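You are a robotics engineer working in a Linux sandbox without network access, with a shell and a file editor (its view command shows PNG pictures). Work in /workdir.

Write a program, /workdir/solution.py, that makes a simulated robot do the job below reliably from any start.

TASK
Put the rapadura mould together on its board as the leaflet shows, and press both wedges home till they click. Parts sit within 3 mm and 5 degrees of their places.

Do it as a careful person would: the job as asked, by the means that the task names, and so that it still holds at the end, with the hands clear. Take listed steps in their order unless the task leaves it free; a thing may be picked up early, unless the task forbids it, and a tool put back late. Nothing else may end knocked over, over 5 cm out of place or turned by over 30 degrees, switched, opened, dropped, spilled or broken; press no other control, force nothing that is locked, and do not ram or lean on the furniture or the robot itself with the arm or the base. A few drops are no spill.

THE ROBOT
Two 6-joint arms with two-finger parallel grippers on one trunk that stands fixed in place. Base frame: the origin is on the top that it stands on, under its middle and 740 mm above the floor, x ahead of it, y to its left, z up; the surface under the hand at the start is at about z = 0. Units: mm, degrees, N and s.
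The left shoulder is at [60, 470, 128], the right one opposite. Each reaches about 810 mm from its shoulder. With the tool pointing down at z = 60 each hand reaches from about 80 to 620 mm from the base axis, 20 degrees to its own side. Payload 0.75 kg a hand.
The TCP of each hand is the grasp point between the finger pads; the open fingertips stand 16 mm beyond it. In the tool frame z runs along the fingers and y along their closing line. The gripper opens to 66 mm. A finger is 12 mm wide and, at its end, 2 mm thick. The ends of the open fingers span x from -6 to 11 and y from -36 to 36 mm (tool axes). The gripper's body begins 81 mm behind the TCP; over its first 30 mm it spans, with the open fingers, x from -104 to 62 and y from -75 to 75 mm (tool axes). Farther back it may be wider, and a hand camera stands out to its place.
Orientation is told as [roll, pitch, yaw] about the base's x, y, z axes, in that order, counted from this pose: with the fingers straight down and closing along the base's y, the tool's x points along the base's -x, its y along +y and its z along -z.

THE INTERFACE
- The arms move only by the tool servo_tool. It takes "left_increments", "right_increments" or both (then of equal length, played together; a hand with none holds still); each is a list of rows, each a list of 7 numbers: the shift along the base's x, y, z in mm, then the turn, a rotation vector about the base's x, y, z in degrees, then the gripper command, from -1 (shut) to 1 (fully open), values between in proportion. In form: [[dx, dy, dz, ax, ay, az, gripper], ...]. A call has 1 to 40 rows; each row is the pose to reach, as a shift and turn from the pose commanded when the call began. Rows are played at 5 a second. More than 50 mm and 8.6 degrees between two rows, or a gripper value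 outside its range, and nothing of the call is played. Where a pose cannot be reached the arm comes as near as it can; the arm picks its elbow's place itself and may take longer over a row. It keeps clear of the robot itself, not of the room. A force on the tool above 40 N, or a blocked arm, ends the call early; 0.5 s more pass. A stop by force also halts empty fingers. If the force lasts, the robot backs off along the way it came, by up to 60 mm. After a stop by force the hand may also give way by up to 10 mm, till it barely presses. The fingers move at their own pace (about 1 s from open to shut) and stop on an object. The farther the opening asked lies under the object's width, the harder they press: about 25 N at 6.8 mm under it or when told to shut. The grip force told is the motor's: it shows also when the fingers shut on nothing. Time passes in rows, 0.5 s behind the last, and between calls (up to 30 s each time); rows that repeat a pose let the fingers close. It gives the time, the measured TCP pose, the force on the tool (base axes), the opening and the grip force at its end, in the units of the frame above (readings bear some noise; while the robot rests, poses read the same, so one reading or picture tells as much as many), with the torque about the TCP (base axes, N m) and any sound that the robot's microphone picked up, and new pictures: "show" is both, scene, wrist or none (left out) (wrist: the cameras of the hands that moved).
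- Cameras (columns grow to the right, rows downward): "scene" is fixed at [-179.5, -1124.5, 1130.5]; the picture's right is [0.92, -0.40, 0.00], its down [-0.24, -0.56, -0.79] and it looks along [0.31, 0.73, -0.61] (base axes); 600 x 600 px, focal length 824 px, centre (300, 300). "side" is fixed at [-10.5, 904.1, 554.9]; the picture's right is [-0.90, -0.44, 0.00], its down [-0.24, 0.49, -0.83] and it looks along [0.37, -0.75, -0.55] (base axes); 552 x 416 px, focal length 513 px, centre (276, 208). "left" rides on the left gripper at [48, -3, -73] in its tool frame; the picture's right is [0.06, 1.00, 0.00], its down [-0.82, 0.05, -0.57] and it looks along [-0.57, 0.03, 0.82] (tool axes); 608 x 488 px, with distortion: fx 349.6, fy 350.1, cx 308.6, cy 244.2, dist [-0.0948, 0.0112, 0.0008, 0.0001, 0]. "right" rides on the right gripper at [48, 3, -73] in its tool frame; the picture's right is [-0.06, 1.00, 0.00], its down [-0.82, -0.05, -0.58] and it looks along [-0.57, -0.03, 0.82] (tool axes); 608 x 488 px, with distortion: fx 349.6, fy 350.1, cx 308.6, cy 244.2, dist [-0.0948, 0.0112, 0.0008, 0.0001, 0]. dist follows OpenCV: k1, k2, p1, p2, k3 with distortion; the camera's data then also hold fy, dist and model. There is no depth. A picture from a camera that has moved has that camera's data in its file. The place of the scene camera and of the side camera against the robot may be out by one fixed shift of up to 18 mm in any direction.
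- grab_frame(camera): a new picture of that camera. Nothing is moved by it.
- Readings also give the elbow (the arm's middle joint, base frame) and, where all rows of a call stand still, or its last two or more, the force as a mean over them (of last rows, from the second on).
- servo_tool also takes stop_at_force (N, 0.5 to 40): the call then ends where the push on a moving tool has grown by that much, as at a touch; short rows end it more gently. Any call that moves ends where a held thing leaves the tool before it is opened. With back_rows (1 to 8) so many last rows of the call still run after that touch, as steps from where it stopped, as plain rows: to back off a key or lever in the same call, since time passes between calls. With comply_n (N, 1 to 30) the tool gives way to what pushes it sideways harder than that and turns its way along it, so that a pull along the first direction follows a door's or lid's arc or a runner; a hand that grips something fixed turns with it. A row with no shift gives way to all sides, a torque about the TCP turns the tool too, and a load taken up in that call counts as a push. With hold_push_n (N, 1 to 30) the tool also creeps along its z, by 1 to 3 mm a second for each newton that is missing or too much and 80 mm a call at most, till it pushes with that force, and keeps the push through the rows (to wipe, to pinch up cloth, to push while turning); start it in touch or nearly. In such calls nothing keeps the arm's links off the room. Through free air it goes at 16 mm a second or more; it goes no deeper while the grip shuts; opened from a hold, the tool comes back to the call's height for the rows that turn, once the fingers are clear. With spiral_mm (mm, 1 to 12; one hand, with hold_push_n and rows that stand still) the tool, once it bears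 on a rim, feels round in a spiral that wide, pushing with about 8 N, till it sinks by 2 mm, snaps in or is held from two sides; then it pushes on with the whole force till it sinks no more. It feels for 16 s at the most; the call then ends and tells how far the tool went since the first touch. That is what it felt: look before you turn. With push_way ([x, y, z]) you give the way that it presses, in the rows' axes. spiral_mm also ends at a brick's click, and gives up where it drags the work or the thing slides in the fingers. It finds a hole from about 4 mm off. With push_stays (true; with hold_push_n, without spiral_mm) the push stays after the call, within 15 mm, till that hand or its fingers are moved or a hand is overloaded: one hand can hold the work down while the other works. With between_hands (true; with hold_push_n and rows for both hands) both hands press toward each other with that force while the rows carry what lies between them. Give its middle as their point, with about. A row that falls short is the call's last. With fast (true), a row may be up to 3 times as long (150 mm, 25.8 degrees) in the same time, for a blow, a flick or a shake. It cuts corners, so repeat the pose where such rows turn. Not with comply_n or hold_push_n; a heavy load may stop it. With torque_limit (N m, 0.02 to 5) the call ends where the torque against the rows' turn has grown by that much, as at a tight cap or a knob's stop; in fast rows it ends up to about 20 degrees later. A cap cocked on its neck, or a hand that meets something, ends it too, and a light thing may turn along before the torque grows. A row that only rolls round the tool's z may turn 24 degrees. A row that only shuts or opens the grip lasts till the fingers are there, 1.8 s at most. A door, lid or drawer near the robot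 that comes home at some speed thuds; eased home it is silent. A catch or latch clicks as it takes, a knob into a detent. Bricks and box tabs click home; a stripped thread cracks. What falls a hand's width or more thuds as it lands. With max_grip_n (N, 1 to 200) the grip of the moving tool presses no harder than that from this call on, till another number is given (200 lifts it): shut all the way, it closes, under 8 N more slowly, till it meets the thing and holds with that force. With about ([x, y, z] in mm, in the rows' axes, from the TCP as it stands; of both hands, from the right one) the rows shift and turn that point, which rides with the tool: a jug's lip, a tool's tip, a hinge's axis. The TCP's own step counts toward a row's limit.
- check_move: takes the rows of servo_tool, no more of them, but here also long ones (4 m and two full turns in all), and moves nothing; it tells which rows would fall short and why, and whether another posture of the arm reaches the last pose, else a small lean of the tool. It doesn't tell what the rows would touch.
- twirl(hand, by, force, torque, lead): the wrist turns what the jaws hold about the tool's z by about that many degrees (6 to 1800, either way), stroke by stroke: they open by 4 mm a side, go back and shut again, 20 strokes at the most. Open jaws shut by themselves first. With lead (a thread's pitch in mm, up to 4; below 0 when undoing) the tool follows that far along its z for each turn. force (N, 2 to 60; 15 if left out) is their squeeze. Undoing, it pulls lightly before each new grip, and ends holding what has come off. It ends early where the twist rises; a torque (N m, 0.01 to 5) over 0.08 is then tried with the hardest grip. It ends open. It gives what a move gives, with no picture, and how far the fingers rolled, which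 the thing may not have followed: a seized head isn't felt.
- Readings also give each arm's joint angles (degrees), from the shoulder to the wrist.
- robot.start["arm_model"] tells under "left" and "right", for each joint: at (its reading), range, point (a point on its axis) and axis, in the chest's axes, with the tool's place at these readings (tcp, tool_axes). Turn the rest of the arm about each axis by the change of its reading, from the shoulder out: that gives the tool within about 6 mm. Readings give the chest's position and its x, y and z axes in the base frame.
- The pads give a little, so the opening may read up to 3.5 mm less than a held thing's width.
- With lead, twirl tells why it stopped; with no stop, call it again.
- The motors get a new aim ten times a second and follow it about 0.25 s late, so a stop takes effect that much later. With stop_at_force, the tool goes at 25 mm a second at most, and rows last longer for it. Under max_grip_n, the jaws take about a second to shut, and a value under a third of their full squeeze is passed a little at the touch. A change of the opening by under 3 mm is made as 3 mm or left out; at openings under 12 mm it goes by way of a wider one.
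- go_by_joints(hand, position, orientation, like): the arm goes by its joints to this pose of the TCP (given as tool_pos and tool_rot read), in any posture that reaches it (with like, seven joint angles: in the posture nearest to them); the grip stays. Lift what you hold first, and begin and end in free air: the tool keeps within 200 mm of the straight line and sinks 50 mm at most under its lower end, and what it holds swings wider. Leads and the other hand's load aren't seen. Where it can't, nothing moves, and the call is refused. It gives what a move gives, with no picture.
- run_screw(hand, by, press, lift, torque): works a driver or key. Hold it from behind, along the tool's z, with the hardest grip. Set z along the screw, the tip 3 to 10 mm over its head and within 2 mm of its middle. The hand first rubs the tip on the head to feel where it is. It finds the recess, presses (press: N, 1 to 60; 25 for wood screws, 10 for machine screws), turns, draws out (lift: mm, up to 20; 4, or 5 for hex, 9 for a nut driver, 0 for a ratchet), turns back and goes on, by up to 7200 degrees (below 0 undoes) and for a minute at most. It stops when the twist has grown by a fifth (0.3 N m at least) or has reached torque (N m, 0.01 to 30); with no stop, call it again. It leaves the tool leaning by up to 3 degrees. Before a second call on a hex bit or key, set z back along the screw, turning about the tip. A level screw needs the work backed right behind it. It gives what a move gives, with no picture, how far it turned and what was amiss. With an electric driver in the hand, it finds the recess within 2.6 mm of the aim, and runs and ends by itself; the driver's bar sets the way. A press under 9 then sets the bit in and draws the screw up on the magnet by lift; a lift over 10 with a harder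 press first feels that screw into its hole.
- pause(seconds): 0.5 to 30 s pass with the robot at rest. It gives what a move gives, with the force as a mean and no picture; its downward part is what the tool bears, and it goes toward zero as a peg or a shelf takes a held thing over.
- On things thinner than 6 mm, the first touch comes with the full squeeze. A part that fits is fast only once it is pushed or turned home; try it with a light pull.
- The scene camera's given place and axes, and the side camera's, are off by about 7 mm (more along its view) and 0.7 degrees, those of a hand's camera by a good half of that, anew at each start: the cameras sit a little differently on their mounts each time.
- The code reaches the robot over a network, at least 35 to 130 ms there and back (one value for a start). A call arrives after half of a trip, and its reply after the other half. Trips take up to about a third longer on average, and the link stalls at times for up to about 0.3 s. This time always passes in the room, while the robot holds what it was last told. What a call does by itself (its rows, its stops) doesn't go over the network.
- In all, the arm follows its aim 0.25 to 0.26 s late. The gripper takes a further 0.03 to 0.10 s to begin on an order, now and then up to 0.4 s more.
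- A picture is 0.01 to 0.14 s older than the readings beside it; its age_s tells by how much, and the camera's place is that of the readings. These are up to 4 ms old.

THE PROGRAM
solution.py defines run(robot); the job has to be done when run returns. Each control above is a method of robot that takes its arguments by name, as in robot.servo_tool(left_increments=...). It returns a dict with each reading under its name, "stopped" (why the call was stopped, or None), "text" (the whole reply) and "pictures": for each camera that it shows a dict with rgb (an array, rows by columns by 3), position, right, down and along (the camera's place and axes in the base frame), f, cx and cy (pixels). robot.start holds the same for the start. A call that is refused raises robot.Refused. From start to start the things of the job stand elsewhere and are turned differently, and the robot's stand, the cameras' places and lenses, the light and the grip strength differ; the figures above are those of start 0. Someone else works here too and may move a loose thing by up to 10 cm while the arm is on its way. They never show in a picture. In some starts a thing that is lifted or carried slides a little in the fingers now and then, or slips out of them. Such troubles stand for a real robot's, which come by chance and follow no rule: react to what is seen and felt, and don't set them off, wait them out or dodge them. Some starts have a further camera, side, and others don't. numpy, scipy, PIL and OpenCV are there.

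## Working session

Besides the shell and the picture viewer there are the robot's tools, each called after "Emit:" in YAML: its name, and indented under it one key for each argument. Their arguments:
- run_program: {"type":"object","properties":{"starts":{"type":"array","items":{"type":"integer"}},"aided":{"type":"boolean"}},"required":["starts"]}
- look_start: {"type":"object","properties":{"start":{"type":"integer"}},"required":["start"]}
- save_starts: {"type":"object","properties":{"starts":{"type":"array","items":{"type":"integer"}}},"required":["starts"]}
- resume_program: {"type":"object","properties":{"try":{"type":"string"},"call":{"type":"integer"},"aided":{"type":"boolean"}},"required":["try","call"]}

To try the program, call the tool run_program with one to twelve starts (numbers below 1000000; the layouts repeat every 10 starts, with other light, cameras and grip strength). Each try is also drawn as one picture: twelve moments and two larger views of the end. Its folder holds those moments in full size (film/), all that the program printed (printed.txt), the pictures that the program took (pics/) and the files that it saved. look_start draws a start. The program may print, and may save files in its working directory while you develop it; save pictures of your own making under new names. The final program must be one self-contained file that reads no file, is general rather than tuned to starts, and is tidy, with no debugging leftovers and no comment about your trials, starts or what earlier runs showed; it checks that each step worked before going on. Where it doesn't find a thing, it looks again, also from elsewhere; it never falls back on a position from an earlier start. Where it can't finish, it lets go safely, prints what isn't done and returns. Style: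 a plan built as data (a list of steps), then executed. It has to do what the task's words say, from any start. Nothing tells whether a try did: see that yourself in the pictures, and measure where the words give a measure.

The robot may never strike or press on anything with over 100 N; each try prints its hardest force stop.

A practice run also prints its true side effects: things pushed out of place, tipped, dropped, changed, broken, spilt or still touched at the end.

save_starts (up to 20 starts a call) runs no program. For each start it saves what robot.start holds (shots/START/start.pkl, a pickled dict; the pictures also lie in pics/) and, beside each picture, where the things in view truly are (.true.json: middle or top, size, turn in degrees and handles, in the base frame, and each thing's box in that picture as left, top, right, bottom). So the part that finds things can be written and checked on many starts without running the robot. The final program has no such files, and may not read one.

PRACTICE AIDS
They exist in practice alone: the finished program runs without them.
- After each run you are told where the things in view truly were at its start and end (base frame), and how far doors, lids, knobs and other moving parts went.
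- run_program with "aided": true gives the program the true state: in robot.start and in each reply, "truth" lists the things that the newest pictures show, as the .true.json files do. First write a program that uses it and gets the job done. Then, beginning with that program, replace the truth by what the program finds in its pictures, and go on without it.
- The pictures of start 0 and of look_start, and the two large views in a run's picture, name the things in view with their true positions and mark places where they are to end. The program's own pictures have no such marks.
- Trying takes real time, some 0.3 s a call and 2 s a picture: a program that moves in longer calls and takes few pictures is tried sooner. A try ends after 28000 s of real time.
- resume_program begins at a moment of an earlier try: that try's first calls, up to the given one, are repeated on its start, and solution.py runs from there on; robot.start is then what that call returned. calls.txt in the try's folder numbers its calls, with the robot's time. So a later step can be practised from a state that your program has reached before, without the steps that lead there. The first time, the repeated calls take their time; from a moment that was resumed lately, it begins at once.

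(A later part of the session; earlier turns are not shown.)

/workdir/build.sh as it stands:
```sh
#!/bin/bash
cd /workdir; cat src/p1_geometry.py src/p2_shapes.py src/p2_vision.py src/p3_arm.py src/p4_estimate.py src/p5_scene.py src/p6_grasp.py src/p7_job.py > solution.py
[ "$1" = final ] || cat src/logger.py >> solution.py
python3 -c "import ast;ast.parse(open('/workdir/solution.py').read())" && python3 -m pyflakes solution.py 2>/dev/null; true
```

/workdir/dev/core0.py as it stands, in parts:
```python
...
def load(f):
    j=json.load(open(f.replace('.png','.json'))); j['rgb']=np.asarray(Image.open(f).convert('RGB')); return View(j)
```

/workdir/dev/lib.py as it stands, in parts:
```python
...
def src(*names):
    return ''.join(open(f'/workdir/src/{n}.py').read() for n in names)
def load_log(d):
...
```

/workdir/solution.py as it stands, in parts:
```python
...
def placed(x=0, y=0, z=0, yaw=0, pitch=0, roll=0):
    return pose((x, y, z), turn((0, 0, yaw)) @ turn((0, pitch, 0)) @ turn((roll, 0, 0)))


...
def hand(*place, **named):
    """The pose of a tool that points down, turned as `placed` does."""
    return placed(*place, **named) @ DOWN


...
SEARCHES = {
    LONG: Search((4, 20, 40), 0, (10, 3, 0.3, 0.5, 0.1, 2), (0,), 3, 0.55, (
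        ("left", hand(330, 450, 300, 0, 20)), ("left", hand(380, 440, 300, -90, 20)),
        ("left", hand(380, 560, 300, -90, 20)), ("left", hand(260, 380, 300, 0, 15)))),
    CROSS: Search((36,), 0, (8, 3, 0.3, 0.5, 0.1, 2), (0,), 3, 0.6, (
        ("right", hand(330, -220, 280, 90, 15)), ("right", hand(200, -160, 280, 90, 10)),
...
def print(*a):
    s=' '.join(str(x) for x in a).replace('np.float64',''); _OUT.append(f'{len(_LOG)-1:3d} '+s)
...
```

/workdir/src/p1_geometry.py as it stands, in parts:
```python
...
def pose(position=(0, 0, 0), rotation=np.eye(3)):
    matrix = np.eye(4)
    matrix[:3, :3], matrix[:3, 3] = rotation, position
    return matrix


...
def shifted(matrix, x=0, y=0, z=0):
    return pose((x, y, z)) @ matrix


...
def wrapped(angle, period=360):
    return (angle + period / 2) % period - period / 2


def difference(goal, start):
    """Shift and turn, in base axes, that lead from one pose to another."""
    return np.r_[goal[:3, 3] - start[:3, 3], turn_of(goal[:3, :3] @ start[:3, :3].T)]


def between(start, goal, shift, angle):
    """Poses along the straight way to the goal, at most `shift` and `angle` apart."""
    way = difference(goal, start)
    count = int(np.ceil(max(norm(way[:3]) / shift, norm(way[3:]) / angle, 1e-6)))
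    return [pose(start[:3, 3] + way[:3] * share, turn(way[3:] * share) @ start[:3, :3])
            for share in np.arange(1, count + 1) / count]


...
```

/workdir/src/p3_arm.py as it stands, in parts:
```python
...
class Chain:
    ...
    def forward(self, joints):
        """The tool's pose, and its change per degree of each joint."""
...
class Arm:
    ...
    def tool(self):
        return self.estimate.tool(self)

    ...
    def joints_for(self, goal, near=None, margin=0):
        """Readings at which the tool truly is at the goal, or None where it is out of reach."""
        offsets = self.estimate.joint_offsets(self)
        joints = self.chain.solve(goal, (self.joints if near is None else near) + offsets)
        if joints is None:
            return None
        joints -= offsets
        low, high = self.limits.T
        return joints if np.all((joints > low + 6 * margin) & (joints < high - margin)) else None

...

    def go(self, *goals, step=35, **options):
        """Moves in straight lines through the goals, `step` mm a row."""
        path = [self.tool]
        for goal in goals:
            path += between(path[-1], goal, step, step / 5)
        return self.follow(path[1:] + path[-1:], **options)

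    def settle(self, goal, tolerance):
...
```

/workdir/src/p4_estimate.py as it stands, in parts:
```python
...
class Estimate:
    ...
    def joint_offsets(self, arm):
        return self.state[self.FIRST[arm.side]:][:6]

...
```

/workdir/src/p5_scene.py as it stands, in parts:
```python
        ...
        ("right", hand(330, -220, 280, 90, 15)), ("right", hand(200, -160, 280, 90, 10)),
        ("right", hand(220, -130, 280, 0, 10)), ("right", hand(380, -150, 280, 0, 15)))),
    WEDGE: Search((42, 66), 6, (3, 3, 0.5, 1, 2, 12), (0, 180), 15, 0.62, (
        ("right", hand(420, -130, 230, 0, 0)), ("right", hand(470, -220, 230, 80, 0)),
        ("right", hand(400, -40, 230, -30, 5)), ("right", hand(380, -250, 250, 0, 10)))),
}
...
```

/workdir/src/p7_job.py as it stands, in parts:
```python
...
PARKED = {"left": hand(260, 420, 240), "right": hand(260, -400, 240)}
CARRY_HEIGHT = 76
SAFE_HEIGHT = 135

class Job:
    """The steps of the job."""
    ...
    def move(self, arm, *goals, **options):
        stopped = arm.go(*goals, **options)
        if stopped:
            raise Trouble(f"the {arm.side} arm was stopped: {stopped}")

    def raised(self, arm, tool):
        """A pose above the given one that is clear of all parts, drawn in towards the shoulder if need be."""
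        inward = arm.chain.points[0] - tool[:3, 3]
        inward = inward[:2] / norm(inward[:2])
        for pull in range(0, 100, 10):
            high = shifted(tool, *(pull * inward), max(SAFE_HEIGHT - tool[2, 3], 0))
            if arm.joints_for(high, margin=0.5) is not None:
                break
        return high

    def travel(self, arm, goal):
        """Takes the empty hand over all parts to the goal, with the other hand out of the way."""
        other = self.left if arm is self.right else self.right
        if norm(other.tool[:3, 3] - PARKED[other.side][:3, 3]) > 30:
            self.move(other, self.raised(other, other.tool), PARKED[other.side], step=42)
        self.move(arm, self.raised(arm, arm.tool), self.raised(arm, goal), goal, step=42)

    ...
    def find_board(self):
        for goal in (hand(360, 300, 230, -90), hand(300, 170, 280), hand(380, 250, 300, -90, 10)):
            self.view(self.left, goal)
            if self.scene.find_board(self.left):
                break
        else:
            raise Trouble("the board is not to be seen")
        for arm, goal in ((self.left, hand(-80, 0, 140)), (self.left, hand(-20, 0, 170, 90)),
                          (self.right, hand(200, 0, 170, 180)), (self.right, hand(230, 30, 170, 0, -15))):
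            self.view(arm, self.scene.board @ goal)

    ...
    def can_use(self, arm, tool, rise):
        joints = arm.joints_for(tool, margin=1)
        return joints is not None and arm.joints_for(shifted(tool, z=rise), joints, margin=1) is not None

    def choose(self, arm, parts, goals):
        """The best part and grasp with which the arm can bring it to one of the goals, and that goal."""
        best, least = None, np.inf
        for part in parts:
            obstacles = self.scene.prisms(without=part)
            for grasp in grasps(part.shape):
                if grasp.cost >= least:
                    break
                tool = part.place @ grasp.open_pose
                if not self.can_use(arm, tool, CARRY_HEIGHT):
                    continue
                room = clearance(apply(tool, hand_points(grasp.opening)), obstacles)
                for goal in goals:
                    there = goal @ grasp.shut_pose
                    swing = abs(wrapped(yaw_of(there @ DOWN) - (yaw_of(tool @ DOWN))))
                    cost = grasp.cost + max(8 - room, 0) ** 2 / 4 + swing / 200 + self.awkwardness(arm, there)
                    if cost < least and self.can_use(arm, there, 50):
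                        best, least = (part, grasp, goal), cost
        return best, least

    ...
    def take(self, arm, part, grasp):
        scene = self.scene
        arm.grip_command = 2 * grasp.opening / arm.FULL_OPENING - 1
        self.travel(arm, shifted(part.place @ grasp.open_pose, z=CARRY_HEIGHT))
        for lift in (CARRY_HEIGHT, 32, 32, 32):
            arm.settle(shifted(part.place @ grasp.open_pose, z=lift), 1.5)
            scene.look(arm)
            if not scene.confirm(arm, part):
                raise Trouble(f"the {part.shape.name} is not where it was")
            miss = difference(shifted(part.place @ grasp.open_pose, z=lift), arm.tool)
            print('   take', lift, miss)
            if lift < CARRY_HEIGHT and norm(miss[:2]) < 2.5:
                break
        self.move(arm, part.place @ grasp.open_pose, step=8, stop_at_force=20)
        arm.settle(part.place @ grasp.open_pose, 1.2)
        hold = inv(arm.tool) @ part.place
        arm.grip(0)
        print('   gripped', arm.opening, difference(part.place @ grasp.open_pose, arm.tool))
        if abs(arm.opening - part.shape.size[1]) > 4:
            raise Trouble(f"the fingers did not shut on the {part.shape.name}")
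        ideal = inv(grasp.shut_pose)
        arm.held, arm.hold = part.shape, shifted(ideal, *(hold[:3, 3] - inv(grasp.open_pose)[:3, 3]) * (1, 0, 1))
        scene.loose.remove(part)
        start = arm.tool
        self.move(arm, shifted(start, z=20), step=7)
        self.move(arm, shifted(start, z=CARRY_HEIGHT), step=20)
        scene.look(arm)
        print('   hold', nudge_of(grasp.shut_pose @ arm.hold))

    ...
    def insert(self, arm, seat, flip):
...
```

```bash
cd /workdir; cat > dev/sub.py <<'E'
def sub(f,a,b):
    f='/workdir/src/'+f+'.py'; s=open(f).read(); assert s.count(a)==1,(f,s.count(a),a); open(f,'w').write(s.replace(a,b))
def cut(f,a,b,new):
    """replace from marker a up to (not including) marker b"""
    f='/workdir/src/'+f+'.py'; s=open(f).read(); assert s.count(a)==1,(f,s.count(a),a); i=s.index(a); j=s.index(b,i+1) if b else len(s); open(f,'w').write(s[:i]+new+s[j:])
E
python3 - <<'E'
import sys; sys.path.insert(0,'dev')
from sub import *
f='p7_job'
sub(f,"def raised(self, arm, tool):","def raised(self, arm, tool, height=SAFE_HEIGHT):")
sub(f,"max(SAFE_HEIGHT - tool[2, 3], 0)","max(height - tool[2, 3], 0)")
sub(f,"CARRY_HEIGHT = 76\n","LIFT = 45\nCARRY_HEIGHT = 76\n")
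sub(f,"if not self.can_use(arm, tool, CARRY_HEIGHT):","if not self.can_use(arm, tool, LIFT):")
sub(f,"self.travel(arm, shifted(part.place @ grasp.open_pose, z=CARRY_HEIGHT))\n        for lift in (CARRY_HEIGHT, 32, 32, 32):","self.travel(arm, shifted(part.place @ grasp.open_pose, z=LIFT))\n        for lift in (LIFT, 32, 32, 32):")
sub(f,"if lift < CARRY_HEIGHT and norm","if norm")
sub(f,"self.move(arm, shifted(start, z=CARRY_HEIGHT), step=20)","self.move(arm, shifted(start, z=LIFT), self.raised(arm, shifted(start, z=CARRY_HEIGHT), 0), step=20)")
E
./build.sh
```

```text
(no output)
```

Emit:
run_program:
  starts: [0]
  aided: true

```text
start 0: the program ran to its end; ended at 18 s after 10 calls; force stops 0; side effects: none; picture: runs/011_start0/film.png
truly, at the start (base frame, mm): long slat middle [391.0, 372.0, 21.0], turned -13.0 degrees; long slat middle [352.0, 455.0, 21.0], turned -6.0 degrees; long slat middle [444.0, 538.0, 21.0], turned 13.0 degrees; cross slat middle [191.0, -52.0, 18.0], turned -72.0 degrees; cross slat middle [281.0, -154.0, 18.0], turned -94.0 degrees; cross slat middle [357.0, -166.0, 18.0], turned -92.0 degrees; cross slat middle [409.0, -197.0, 18.0], turned -102.0 degrees; wedge middle [493.0, -91.0, 37.0], turned -86.0 degrees; wedge middle [497.0, -145.0, 37.0], turned -86.0 degrees; wedge holder middle [495.0, -112.0, 11.0], turned -86.0 degrees; leaflet middle [687.0, 148.0, 133.0], turned -86.0 degrees
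truly, at the end (base frame, mm): long slat middle [391.0, 372.0, 21.0], turned -13.0 degrees; long slat middle [352.0, 455.0, 21.0], turned -6.0 degrees; long slat middle [444.0, 538.0, 21.0], turned 13.0 degrees; cross slat middle [191.0, -52.0, 18.0], turned -72.0 degrees; cross slat middle [281.0, -154.0, 18.0], turned -94.0 degrees; cross slat middle [357.0, -166.0, 18.0], turned -92.0 degrees; cross slat middle [409.0, -197.0, 18.0], turned -102.0 degrees; wedge middle [493.0, -91.0, 37.0], turned -86.0 degrees; wedge middle [497.0, -145.0, 37.0], turned -86.0 degrees; wedge holder middle [495.0, -112.0, 11.0], turned -86.0 degrees; leaflet middle [687.0, 148.0, 133.0], turned -86.0 degrees
.py", line 819, in move
    stopped = arm.go(*goals, **options)
  File "solution.py", line 529, in go
    return self.follow(path[1:] + path[-1:], **options)
           ~~~~~~~~~~~^^^^^^^^^^^^^^^^^^^^^^^^^^^^^^^^^
  File "solution.py", line 503, in follow
    raise Trouble(f"the {self.side} arm cannot reach {goal[:3, 3].round()}")
<run_path>.Trouble: the right arm cannot reach [ 349. -127.  170.]
```

```bash
cd /workdir; python3 - <<'E'
import sys; sys.path.insert(0,'dev')
from sub import *
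f='p3_arm'
sub(f,"        joints -= offsets\n","        joints = wrapped(joints - offsets)\n")
sub(f,'''        for goal in goals:
            path += between(path[-1], goal, step, step / 5)
''','''        for goal in goals:
            for stop in (*self.halfway(path[-1], goal), goal):
                path += between(path[-1], stop, step, step / 5)
''')
sub(f,'''    def go(self, *goals''','''    def halfway(self, start, goal):
        """For a wide turn, the middle pose that keeps the wrist within its range."""
        if norm(difference(goal, start)[3:]) < 10:
            return []
        ends = [self.joints_for(end) for end in (start, goal)]
        if any(joints is None for joints in ends) or abs(ends[0][5] - ends[1][5]) < 100:
            return []
        middle = self.chain.forward(np.mean(ends, 0) + self.estimate.joint_offsets(self))[0]
        return [pose((start[:3, 3] + goal[:3, 3]) / 2, middle[:3, :3])]

    def go(self, *goals''')
E
./build.sh
```

```text
(no output)
```

Emit:
run_program:
  starts: [0]
  aided: true

```text
start 0: the program ran to its end; ended at 18 s after 10 calls; force stops 0; side effects: none; picture: runs/012_start0/film.png
truly, at the start (base frame, mm): long slat middle [391.0, 372.0, 21.0], turned -13.0 degrees; long slat middle [352.0, 455.0, 21.0], turned -6.0 degrees; long slat middle [444.0, 538.0, 21.0], turned 13.0 degrees; cross slat middle [191.0, -52.0, 18.0], turned -72.0 degrees; cross slat middle [281.0, -154.0, 18.0], turned -94.0 degrees; cross slat middle [357.0, -166.0, 18.0], turned -92.0 degrees; cross slat middle [409.0, -197.0, 18.0], turned -102.0 degrees; wedge middle [493.0, -91.0, 37.0], turned -86.0 degrees; wedge middle [497.0, -145.0, 37.0], turned -86.0 degrees; wedge holder middle [495.0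, -112.0, 11.0], turned -86.0 degrees; leaflet middle [687.0, 148.0, 133.0], turned -86.0 degrees
truly, at the end (base frame, mm): long slat middle [391.0, 372.0, 21.0], turned -13.0 degrees; long slat middle [352.0, 455.0, 21.0], turned -6.0 degrees; long slat middle [444.0, 538.0, 21.0], turned 13.0 degrees; cross slat middle [191.0, -52.0, 18.0], turned -72.0 degrees; cross slat middle [281.0, -154.0, 18.0], turned -94.0 degrees; cross slat middle [357.0, -166.0, 18.0], turned -92.0 degrees; cross slat middle [409.0, -197.0, 18.0], turned -102.0 degrees; wedge middle [493.0, -91.0, 37.0], turned -86.0 degrees; wedge middle [497.0, -145.0, 37.0], turned -86.0 degrees; wedge holder middle [495.0, -112.0, 11.0], turned -86.0 degrees; leaflet middle [687.0, 148.0, 133.0], turned -86.0 degrees
ion.py", line 830, in move
    stopped = arm.go(*goals, **options)
  File "solution.py", line 540, in go
    return self.follow(path[1:] + path[-1:], **options)
           ~~~~~~~~~~~^^^^^^^^^^^^^^^^^^^^^^^^^^^^^^^^^
  File "solution.py", line 503, in follow
    raise Trouble(f"the {self.side} arm cannot reach {goal[:3, 3].round()}")
<run_path>.Trouble: the right arm cannot reach [400. -81. 170.]
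```

```bash
cd /workdir; cat runs/012*/out.txt
```

```text
  0 find the board
 10 p(job, *arguments)
    ~~~~^^^^^^^^^^^^^^^^^
  File "solution.py", line 877, in find_board
    self.view(arm, self.scene.board @ goal)
    ~~~~~~~~~^^^^^^^^^^^^^^^^^^^^^^^^^^^^^^
  File "solution.py", line 852, in view
    self.travel(arm, goal)
    ~~~~~~~~~~~^^^^^^^^^^^
  File "solution.py", line 849, in travel
    self.move(arm, self.raised(arm, arm.tool), self.raised(arm, goal), goal, step=42)
    ~~~~~~~~~^^^^^^^^^^^^^^^^^^^^^^^^^^^^^^^^^^^^^^^^^^^^^^^^^^^^^^^^^^^^^^^^^^^^^^^^
  File "solution.py", line 830, in move
    stopped = arm.go(*goals, **options)
  File "solution.py", line 540, in go
    return self.follow(path[1:] + path[-1:], **options)
           ~~~~~~~~~~~^^^^^^^^^^^^^^^^^^^^^^^^^^^^^^^^^
  File "solution.py", line 503, in follow
    raise Trouble(f"the {self.side} arm cannot reach {goal[:3, 3].round()}")
<run_path>.Trouble: the right arm cannot reach [400. -81. 170.]
```

```bash
cd /workdir; sed -i 's/hand(230, 30, 170, 0, -15)/hand(150, 20, 170, 0, 15)/' src/p7_job.py; ./build.sh; cat > dev/t_views.py <<'E'
import time,pickle,sys
sys.path.insert(0,'/workdir')
import solution as S, numpy as np
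np.set_printoptions(suppress=True,precision=0,linewidth=200)
class R: start=pickle.load(open('/workdir/shots/0/start.pkl','rb'))
j=S.Job(R); A=j.scene.arms
V=[v for s in S.SEARCHES.values() for v in s.views]+list(S.PARKED.items())
for bx in (320,370):
    B=S.placed(bx,150,0,-90); V+=[('left',B@S.hand(-80,0,140)),('left',B@S.hand(-20,0,170,90)),('right',B@S.hand(200,0,170,180)),('right',B@S.hand(150,20,170,0,15))]
for s,T in V: print(s,T[:3,3],A[s].joints_for(T))
E
python3 dev/t_views.py
```

```text
left [330. 450. 300.] [  3.  -3.  82.   1. 121.   4.]
left [380. 440. 300.] [ 17.  -4.  83. -20. 106. -78.]
left [380. 560. 300.] [ -4.  -6.  86. -20.  99. -97.]
left [260. 380. 300.] [ 20. -16.  95.   6. 116.  21.]
right [ 330. -220.  280.] [ 48.  10.  68. -11. 113. -45.]
right [ 200. -160.  280.] [ 68.   3.  77.  -4. 109. -23.]
right [ 220. -130.  280.] [ 60.   7.  71.   9. 106.  62.]
right [ 380. -150.  280.] None
right [ 420. -130.  230.] [ 43.  31.  45.   0. 104.  43.]
right [ 470. -220.  230.] [ 31.  26.  52.  -0. 101. -49.]
right [400. -40. 230.] None
right [ 380. -250.  250.] [ 32.  12.  71.   5. 106.  33.]
left [260. 420. 240.] [ 14. -29. 115.   0.  94.  14.]
right [ 260. -400.  240.] [ 19. -28. 114.   0.  94.  19.]
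left [320. 230. 140.] [ 43.   1. 105.  -0.  73. -47.]
left [320. 170. 170.] [49.  8. 91.  0. 81. 49.]
right [320. -50. 170.] [ 58.  28.  61.  -0.  91. -32.]
right [340.   0. 170.] [ 56.  30.  58.   8.  79. 145.]
left [370. 230. 140.] [ 38.   8.  96.  -0.  75. -52.]
left [370. 170. 170.] [44. 15. 82.  0. 84. 44.]
right [370. -50. 170.] [ 54.  36.  48.  -0.  96. -36.]
right [390.   0. 170.] [ 52.  39.  43.   9.  86. 142.]
```

```bash
cd /workdir; sed -i 's/hand(380, -150, 280, 0, 15)/hand(380, -170, 250, 0, 10)/; s/hand(400, -40, 230, -30, 5)/hand(400, -60, 190, -30, 0)/' src/p5_scene.py; ./build.sh; python3 dev/t_views.py | grep None
```

```text
(no output)
```

Emit:
run_program:
  starts: [0]
  aided: true

```text
start 0: the program ran to its end; ended at 276 s after 197 calls; force stops 0; side effects: rm cross2 is still touched; picture: runs/013_start0/film.png
truly, at the start (base frame, mm): long slat middle [391.0, 372.0, 21.0], turned -13.0 degrees; long slat middle [352.0, 455.0, 21.0], turned -6.0 degrees; long slat middle [444.0, 538.0, 21.0], turned 13.0 degrees; cross slat middle [191.0, -52.0, 18.0], turned -72.0 degrees; cross slat middle [281.0, -154.0, 18.0], turned -94.0 degrees; cross slat middle [357.0, -166.0, 18.0], turned -92.0 degrees; cross slat middle [409.0, -197.0, 18.0], turned -102.0 degrees; wedge middle [493.0, -91.0, 37.0], turned -86.0 degrees; wedge middle [497.0, -145.0, 37.0], turned -86.0 degrees; wedge holder middle [495.0, -112.0, 11.0], turned -86.0 degrees; leaflet middle [687.0, 148.0, 133.0], turned -86.0 degrees
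truly, at the end (base frame, mm): long slat middle [436.0, 150.0, 46.0], turned -90.0 degrees; long slat middle [370.0, 151.0, 46.0], turned -90.0 degrees; long slat middle [305.0, 151.0, 46.0], turned -90.0 degrees; cross slat middle [191.0, -52.0, 18.0], turned -72.0 degrees; cross slat middle [370.0, 185.0, 48.0], turned 180.0 degrees; cross slat middle [393.0, 117.0, 89.0], turned 0.0 degrees; cross slat middle [409.0, -197.0, 18.0], turned -102.0 degrees; wedge middle [493.0, -91.0, 37.0], turned -86.0 degrees; wedge middle [497.0, -145.0, 37.0], turned -86.0 degrees; wedge holder middle [495.0, -112.0, 11.0], turned -86.0 degrees; leaflet middle [687.0, 148.0, 133.0], turned -86.0 degrees
f.insert(arm, seat, flip)
    ~~~~~~~~~~~^^^^^^^^^^^^^^^^^
  File "solution.py", line 985, in insert
    self.steer(arm, lambda: tool_at(seat.entry + 7), miss, 1.0)
    ~~~~~~~~~~^^^^^^^^^^^^^^^^^^^^^^^^^^^^^^^^^^^^^^^^^^^^^^^^^
  File "solution.py", line 864, in steer
    raise Trouble(f"the {arm.side} hand does not come to its place")
<run_path>.Trouble: the left hand does not come to its place
```

```bash
cd /workdir; cat runs/013*/out.txt
```

```text
  0 find the board
 12 find the wedges
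 14   found wedge [((496.0), (-145.0), -86), ((492.0), (-92.0), -87)]
 14 seat a long slat
 17   found long slat [((354.0), (455.0), 174), ((445.0), (537.0), 13), ((391.0), (372.0), 167)]
 17   chose [391.4 372.1  20.5] [ -3.   0.  37.   0.  -0. 180.] 0.7
 21    take 45 [ 0.9 -1.3 -0.1 -0.1  0.2 -0. ]
 24    gripped 11.5 [ 0.4  0.1 -0.5  0.2 -0.2 -0.1]
 27    hold [-0.8 -0.1 -0.7 -0.5  0.3 -0. ]
 32    steer 0.87
 32    above [-0.7 -0.4 11.7  0.2 -0.  -0. ]
 33    down [ 0.4  0.6  0.3 -0.1 -0.   0. ] [-0.2 -0.2  6.9]
 34    wiggled [ 0.2  0.9  0.4  0.  -0.1 -0.1] [-10.6   8.5   1.4]
 35    seen [-0.1  0.7  0.3 -0.4 -0.1  0. ]
 39    misfit [ 0.2  0.1  0.6 -0.1  0.1  0.1]
 39 seat a long slat
 43   found long slat [((353.0), (456.0), 174), ((445.0), (538.0), 13)]
 43   chose [353.5 455.6  20.5] [ -3.   0.  37.   0.  -0. 180.] 0.7
 46    take 45 [-0.7  0.  -1.3 -0.2 -0.  -0.1]
 50    gripped 11.5 [-0.8 -0.7 -0.4 -0.2 -0.1 -0.1]
 53    hold [ 0.1  0.1 -0.3  0.2  0.2  0. ]
 58    steer 1.44
 62    steer 0.23
 62    above [-0.2 -0.  11.7 -0.1 -0.   0. ]
 63    down [ 0.   0.1 -0.1 -0.   0.1 -0.1] [ 2.1 -1.5 14.7]
 64    wiggled [-1.  -0.3 -0.1  0.5 -0.4 -0. ] [-6.   7.   2.3]
 65    seen [-1.  -0.3 -0.   0.4 -0.3 -0.1]
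 69    misfit [-0.7 -0.1  0.5  0.1 -0.1 -0.1]
 69 seat a long slat
 73   found long slat [((443.0), (537.0), 13)]
 73   chose [443.2 536.5  20.5] [ 3.  0. 37.  0.  0.  0.] 0.7
 78    take 45 [ 1.1  2.8 -2.1 -0.1 -0.1  0.3]
 82    take 32 [-0.3 -0.4 -0.9 -0.1 -0.1  0.2]
 85    gripped 11.5 [-0.1 -0.3 -0.4 -0.1  0.3  0.1]
 88    hold [-0.5 -0.1 -0.5  0.   0.1  0.1]
 92    steer 0.89
 92    above [-0.2 -0.4 11.9  0.  -0.  -0.2]
 93    down [ 1.2  0.1  0.4 -0.2  0.2  0.2] [-0.4  2.5 18. ]
 94    wiggled [ 1.4  0.6  0.4  0.2 -0.1  0.1] [-6.8 10.9  6.6]
 95    seen [ 1.3  0.5  0.4 -0.1  0.1 -0. ]
 99    misfit [ 0.7  0.2  0.7 -0.3  0.3  0. ]
 99 seat a cross slat
104   found cross slat [((355.0), (-166.0), 88), ((406.0), (-197.0), 78), ((279.0), (-154.0), 85), ((189.0), (-52.0), 108)]
104   chose [ 279.3 -154.3   18. ] [38.2  0.  30.9  0.  15.   0. ] 5.5
111    take 45 [-1.   1.  -1.3  0.2 -0.  -0.1]
115    gripped 11.2 [ 0.1  0.4  0.7 -0.1 -0.  -0. ]
118    hold [ 1.3  0.1 -2.1 -0.  -1.  -0.1]
123    steer 1.0
123    above [ 0.8 -0.5 42.7  0.1  0.   0. ]
124    stage 1 [ 0.8  0.1 21.6  0.1 -0.2 -0.1] [ 2.1 -1.5  2. ]
129    steer 0.85
134    steer 1.14
139    steer 0.91
141    steer 0.58
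143    stage 2 0 -2 [ 0.3 -0.7 15.6 -0.4 -0.2  0.2] [ 0.7 -1.2  3.8]
145    stage 2 1 -2 [ 0.9 -0.6 15.5 -0.  -0.  -0. ] [ 0.9 -1.1  4.5]
146    down [ 0.5 -0.5  0.   0.  -0.  -0. ] [ 0.6 -1.3  4.4]
147    seen [ 0.9 -0.4  0.3 -0.   0.2  0.1]
151    misfit [ 0.1 -0.1  0.4  0.3 -0.1  0.1]
151 seat a cross slat
156   found cross slat [((355.0), (-166.0), 88), ((407.0), (-197.0), 78), ((189.0), (-52.0), 108)]
156   chose [ 355.3 -166.    18. ] [ 60.6  -0.   32.5  34.3  -0.  176.7] 10.3
163    take 45 [-0.7 -1.8  0.7 -0.3 -0.   0.3]
167    gripped 11.2 [-0.6  0.  -1.2  0.2  0.  -0.3]
170    hold [-0.8  0.2 -2.1 -0.2 -0.2 -0.3]
177    steer 12.69
182    steer 21.92
187    steer 7.26
192    steer 4.69
197    steer 3.6
197 Traceback (most recent call last):
  File "solution.py", line 1116, in run
    try: _run(r)
         ~~~~^^^
  File "solution.py", line 1086, in run
    step(job, *arguments)
    ~~~~^^^^^^^^^^^^^^^^^
  File "solution.py", line 1066, in fill
    self.insert(arm, seat, flip)
    ~~~~~~~~~~~^^^^^^^^^^^^^^^^^
  File "solution.py", line 985, in insert
    self.steer(arm, lambda: tool_at(seat.entry + 7), miss, 1.0)
    ~~~~~~~~~~^^^^^^^^^^^^^^^^^^^^^^^^^^^^^^^^^^^^^^^^^^^^^^^^^
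  File "solution.py", line 864, in steer
    raise Trouble(f"the {arm.side} hand does not come to its place")
<run_path>.Trouble: the left hand does not come to its place
```

```bash
cd /workdir; python3 dev/show.py 013 123,147,151,170,172,177,182,187,197 1; cat runs/013*/calls.txt | awk 'NR>150' | tr '\n' ';' | cut -c1-1500
```

```text
151 216.2 s grab_frame;152 219.1 s servo_tool;153 222.7 s servo_tool;154 222.8 s grab_frame;155 225.3 s servo_tool;156 225.4 s grab_frame;157 230.9 s servo_tool;158 234.9 s servo_tool;159 236.0 s servo_tool;160 237.0 s servo_tool;161 238.0 s servo_tool;162 239.0 s servo_tool;163 239.1 s grab_frame;164 242.8 s servo_tool;165 243.8 s servo_tool;166 244.8 s servo_tool;167 246.2 s servo_tool;168 247.7 s servo_tool;169 249.2 s servo_tool;170 249.3 s grab_frame;171 254.4 s servo_tool;172 254.5 s grab_frame;173 255.7 s servo_tool;174 256.7 s servo_tool;175 257.6 s servo_tool;176 258.6 s servo_tool;177 258.9 s grab_frame;178 260.1 s servo_tool;179 261.1 s servo_tool;180 262.1 s servo_tool;181 263.1 s servo_tool;182 263.1 s grab_frame;183 264.3 s servo_tool;184 265.3 s servo_tool;185 266.3 s servo_tool;186 267.3 s servo_tool;187 267.4 s grab_frame;188 268.5 s servo_tool;189 269.6 s servo_tool;190 270.7 s servo_tool;191 271.7 s servo_tool;192 271.8 s grab_frame;193 272.9 s servo_tool;194 273.9 s servo_tool;195 274.9 s servo_tool;196 275.9 s servo_tool;197 276.0 s grab_frame;
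```

View /workdir/v/m.png

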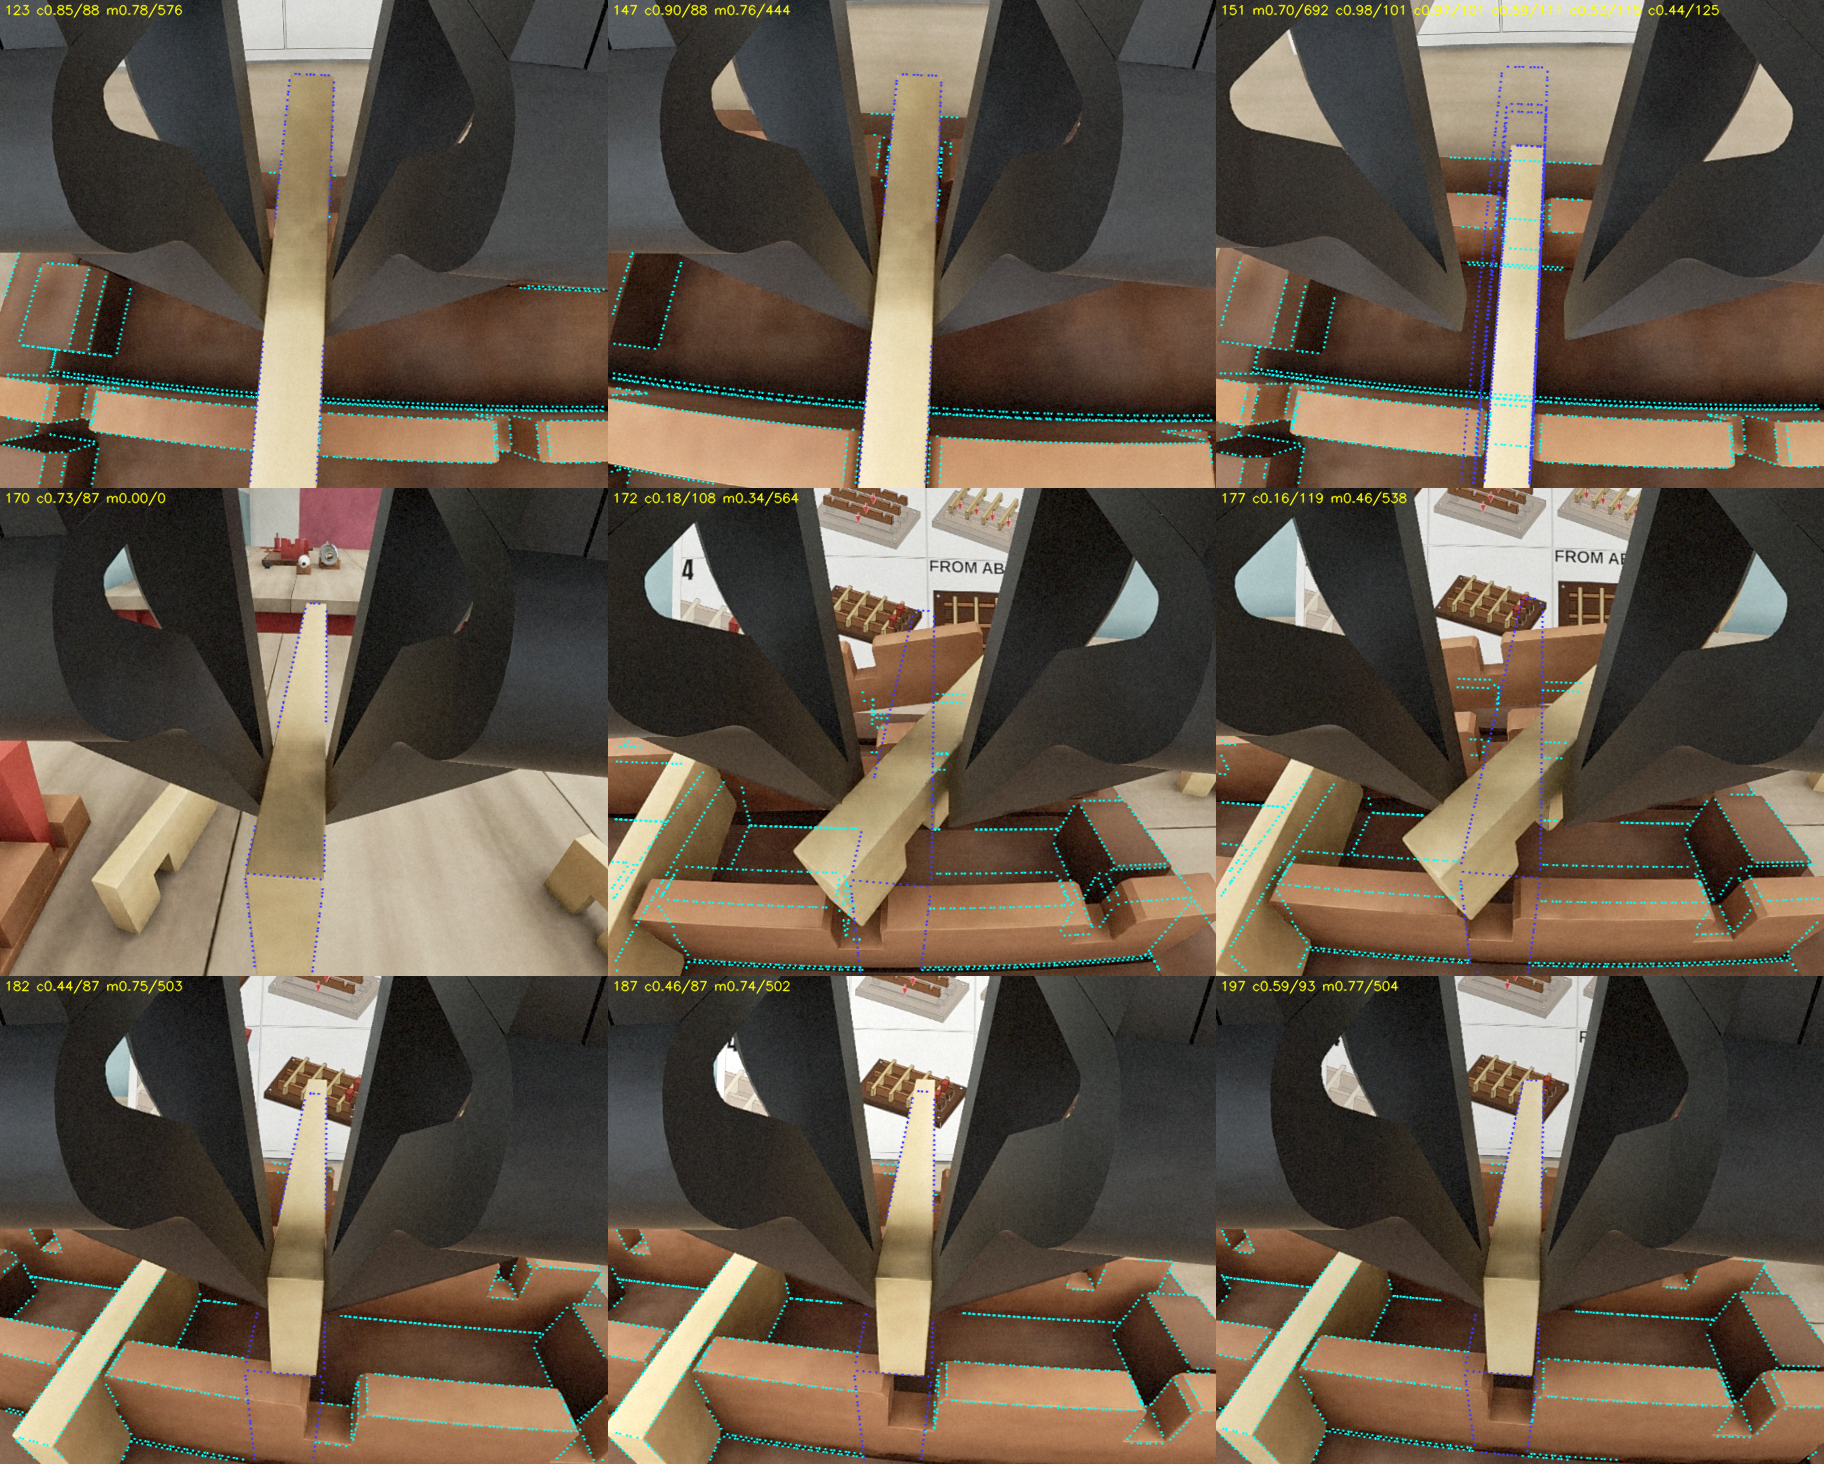

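```bash
cd /workdir; python3 - <<'E'
import pickle,numpy as np
np.set_printoptions(suppress=True,precision=1,linewidth=200)
log=pickle.load(open('runs/013_start0/log.pkl','rb'))
for k in range(166,183):
    n,kw,o=log[k]
    print(k,n,o.get('left_tool_pos'),o.get('left_tool_rot'),o.get('left_opening'),o.get('left_wrist_force'),o.get('stopped'),[ (x,o[x]) for x in o if x not in log[0][2] and x!='truth'])
    if n=='grab_frame': print('    ',[(t['name'][:5],t['centre'],t['yaw']) for t in o['truth'] if 'slat' in t['name']])
print(log[170][2]['truth'][0]); print(log[171][2]['text']); print(np.array(log[171][1]['left_increments']))
E
```

```text
166 servo_tool [361.5, -104.5, 35.5] [-1.6, -23.4, -90.8] 26.2 [-5.2, 9.3, -0.4] None [("left joints allow a turn about the tool's z of", [130.0, -210.0])]
167 servo_tool [361.9, -105.0, 35.7] [-1.6, -23.5, -90.5] 11.2 [0.3, 0.4, 5.0] None [('left_mean force', [-2.91, 5.1, 2.24]), ('right_mean force', [2.06, 0.92, 1.08]), ("left joints allow a turn about the tool's z of", [130.0, -210.0])]
168 servo_tool [361.8, -103.8, 56.6] [-1.6, -23.3, -90.7] 11.2 [1.8, -3.5, -3.6] None [("left joints allow a turn about the tool's z of", [140.0, -210.0])]
169 servo_tool [355.8, -94.6, 109.9] [-1.7, -23.4, -90.8] 11.2 [10.0, -15.2, 2.0] None [("left joints allow a turn about the tool's z of", [140.0, -210.0])]
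170 grab_frame None None None None None [('taken', '')]
     [('long ', [436.0, 150.0, 46.0], -90.0), ('long ', [370.0, 150.0, 46.0], -90.0), ('long ', [305.0, 150.0, 46.0], -90.0), ('cross', [191.0, -52.0, 18.0], -72.0), ('cross', [371.0, 185.0, 48.0], -180.0), ('cross', [352.0, -156.0, 92.0], -92.0), ('cross', [409.0, -197.0, 18.0], -102.0)]
171 servo_tool [304.5, 106.1, 112.5] [-1.3, -21.2, -2.3] 22.1 [6.2, -16.2, 1.9] None [("left joints allow a turn about the tool's z of", [250.0, -100.0])]
172 grab_frame None None None None None [('taken', '')]
     [('long ', [428.0, 158.0, 77.0], -93.0), ('long ', [364.0, 153.0, 63.0], -91.0), ('long ', [299.0, 150.0, 52.0], -90.0), ('cross', [191.0, -52.0, 18.0], -72.0), ('cross', [364.0, 189.0, 64.0], -176.0), ('cross', [357.0, 64.0, 115.0], -39.0), ('cross', [409.0, -197.0, 18.0], -102.0)]
173 servo_tool [303.6, 110.0, 108.1] [-1.2, -20.8, -1.4] 23.7 [0.7, -16.4, 10.9] None [("left joints allow a turn about the tool's z of", [250.0, -100.0])]
174 servo_tool [303.8, 111.1, 107.0] [-1.1, -20.6, -1.1] 24.3 [-0.6, -15.0, 7.5] None [("left joints allow a turn about the tool's z of", [250.0, -100.0])]
175 servo_tool [304.7, 111.9, 106.2] [-1.1, -20.5, -1.0] 24.6 [-1.4, -15.4, 11.7] None [("left joints allow a turn about the tool's z of", [250.0, -90.0])]
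176 servo_tool [305.4, 112.6, 105.8] [-1.1, -20.4, -0.6] 25.3 [-0.5, -17.7, 12.6] None [("left joints allow a turn about the tool's z of", [250.0, -90.0])]
177 grab_frame None None None None None [('taken', '')]
     [('long ', [429.0, 158.0, 73.0], -94.0), ('long ', [367.0, 154.0, 61.0], -90.0), ('long ', [302.0, 151.0, 46.0], -90.0), ('cross', [191.0, -52.0, 18.0], -72.0), ('cross', [366.0, 189.0, 61.0], -176.0), ('cross', [357.0, 67.0, 108.0], -42.0), ('cross', [409.0, -197.0, 18.0], -102.0)]
178 servo_tool [306.5, 116.9, 107.1] [-0.4, -20.5, -0.4] 26.6 [1.8, -18.4, 2.7] None [("left joints allow a turn about the tool's z of", [250.0, -90.0])]
179 servo_tool [307.3, 117.4, 106.9] [-0.6, -20.3, 0.0] 26.9 [-2.1, -13.3, 11.5] None [("left joints allow a turn about the tool's z of", [250.0, -90.0])]
180 servo_tool [313.6, 129.1, 101.3] [-0.5, -19.6, 6.0] 10.9 [-1.0, -1.1, 6.3] None [("left joints allow a turn about the tool's z of", [250.0, -90.0])]
181 servo_tool [313.3, 129.5, 101.6] [-0.1, -19.7, 5.2] 10.9 [0.7, -2.3, -1.1] None [("left joints allow a turn about the tool's z of", [250.0, -90.0])]
182 grab_frame None None None None None [('taken', '')]
     [('long ', [436.0, 150.0, 46.0], -90.0), ('long ', [370.0, 151.0, 46.0], -90.0), ('long ', [305.0, 151.0, 46.0], -90.0), ('cross', [191.0, -52.0, 18.0], -72.0), ('cross', [370.0, 185.0, 48.0], 180.0), ('cross', [398.0, 132.0, 86.0], 4.0), ('cross', [409.0, -197.0, 18.0], -102.0)]
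{'name': 'long slat', 'centre': [436.0, 150.0, 46.0], 'size': [280.0, 12.0, 41.0], 'yaw': -90.0, 'tilt': 0, 'foot_top_z': [25.0, 66.0]}
t: 254.4
left_tool_pos: [304.5, 106.1, 112.5]
left_tool_rot: [-1.3, -21.2, -2.3]
left_wrist_force: [6.2, -16.2, 1.9]
left_wrist_torque: [-0.11, -0.1, -1.05]
left_opening: 22.1
left_gripper_force: 24.7
left_joint angles: [64.2, 11.4, 0.0, 100.5, -21.2, 58.4, 71.3]
left_elbow: [111.1, 364.1, 409.9]
right_tool_pos: [265.4, -401.3, 241.5]
right_tool_rot: [-0.5, -0.9, -0.3]
right_wrist_force: [1.3, 0.8, 0.5]
right_wrist_torque: [-0.01, 0.0, 0.04]
right_opening: 65.9
right_gripper_force: 0.1
right_joint angles: [19.2, -27.4, 0.0, 113.7, -0.8, 93.1, 19.4]
right_elbow: [-20.0, -497.9, 422.0]
left joints allow a turn about the tool's z of: [250.0, -100.0]
chest position: [-0.1, 0.1, 127.9]
chest axes: [[1.0, 0.0, 0.0], [0.0, 1.0, 0.0], [0.0, 0.0, 1.0]]
[[  0.   -0.  -13.3   0.7   0.5  -0.1  -1. ]
 [ -2.9   9.1  -3.9   0.6   0.6   4.7  -1. ]
 [ -5.   18.6  -4.9   1.4   1.2   9.2  -1. ]
 [ -7.1  28.1  -6.    2.1   1.8  13.7  -1. ]
 [ -9.2  37.6  -7.    2.9   2.4  18.3  -1. ]
 [-11.4  47.1  -8.    3.6   3.   22.8  -1. ]
 [-13.6  56.7  -9.1   4.4   3.6  27.2  -1. ]
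 [-15.8  66.2 -10.1   5.1   4.2  31.7  -1. ]
 [-18.   75.7 -11.1   5.9   4.8  36.2  -1. ]
 [-20.6  85.9 -12.2   6.9   5.4  40.7  -1. ]
 [-23.3  96.3 -13.4   7.9   5.9  45.2  -1. ]
 [-25.5 105.8 -14.3   8.7   6.5  49.7  -1. ]
 [-27.4 116.2 -14.9   7.5   6.5  54.5  -1. ]
 [-30.1 127.9 -15.9   6.8   6.5  59.3  -1. ]
 [-32.7 139.7 -16.9   6.1   6.6  64.1  -1. ]
 [-35.4 151.5 -17.9   5.4   6.6  68.8  -1. ]
 [-38.1 163.3 -18.9   4.6   6.6  73.6  -1. ]
 [-40.9 175.1 -19.8   3.8   6.5  78.4  -1. ]
 [-43.8 187.6 -20.9   3.3   6.4  83.2  -1. ]
 [-46.8 200.3 -21.9   2.7   6.2  88.1  -1. ]
 [-49.5 212.1 -22.7   1.8   6.1  92.9  -1. ]
 [-49.5 212.1 -22.7   1.8   6.1  92.9  -1. ]]
```

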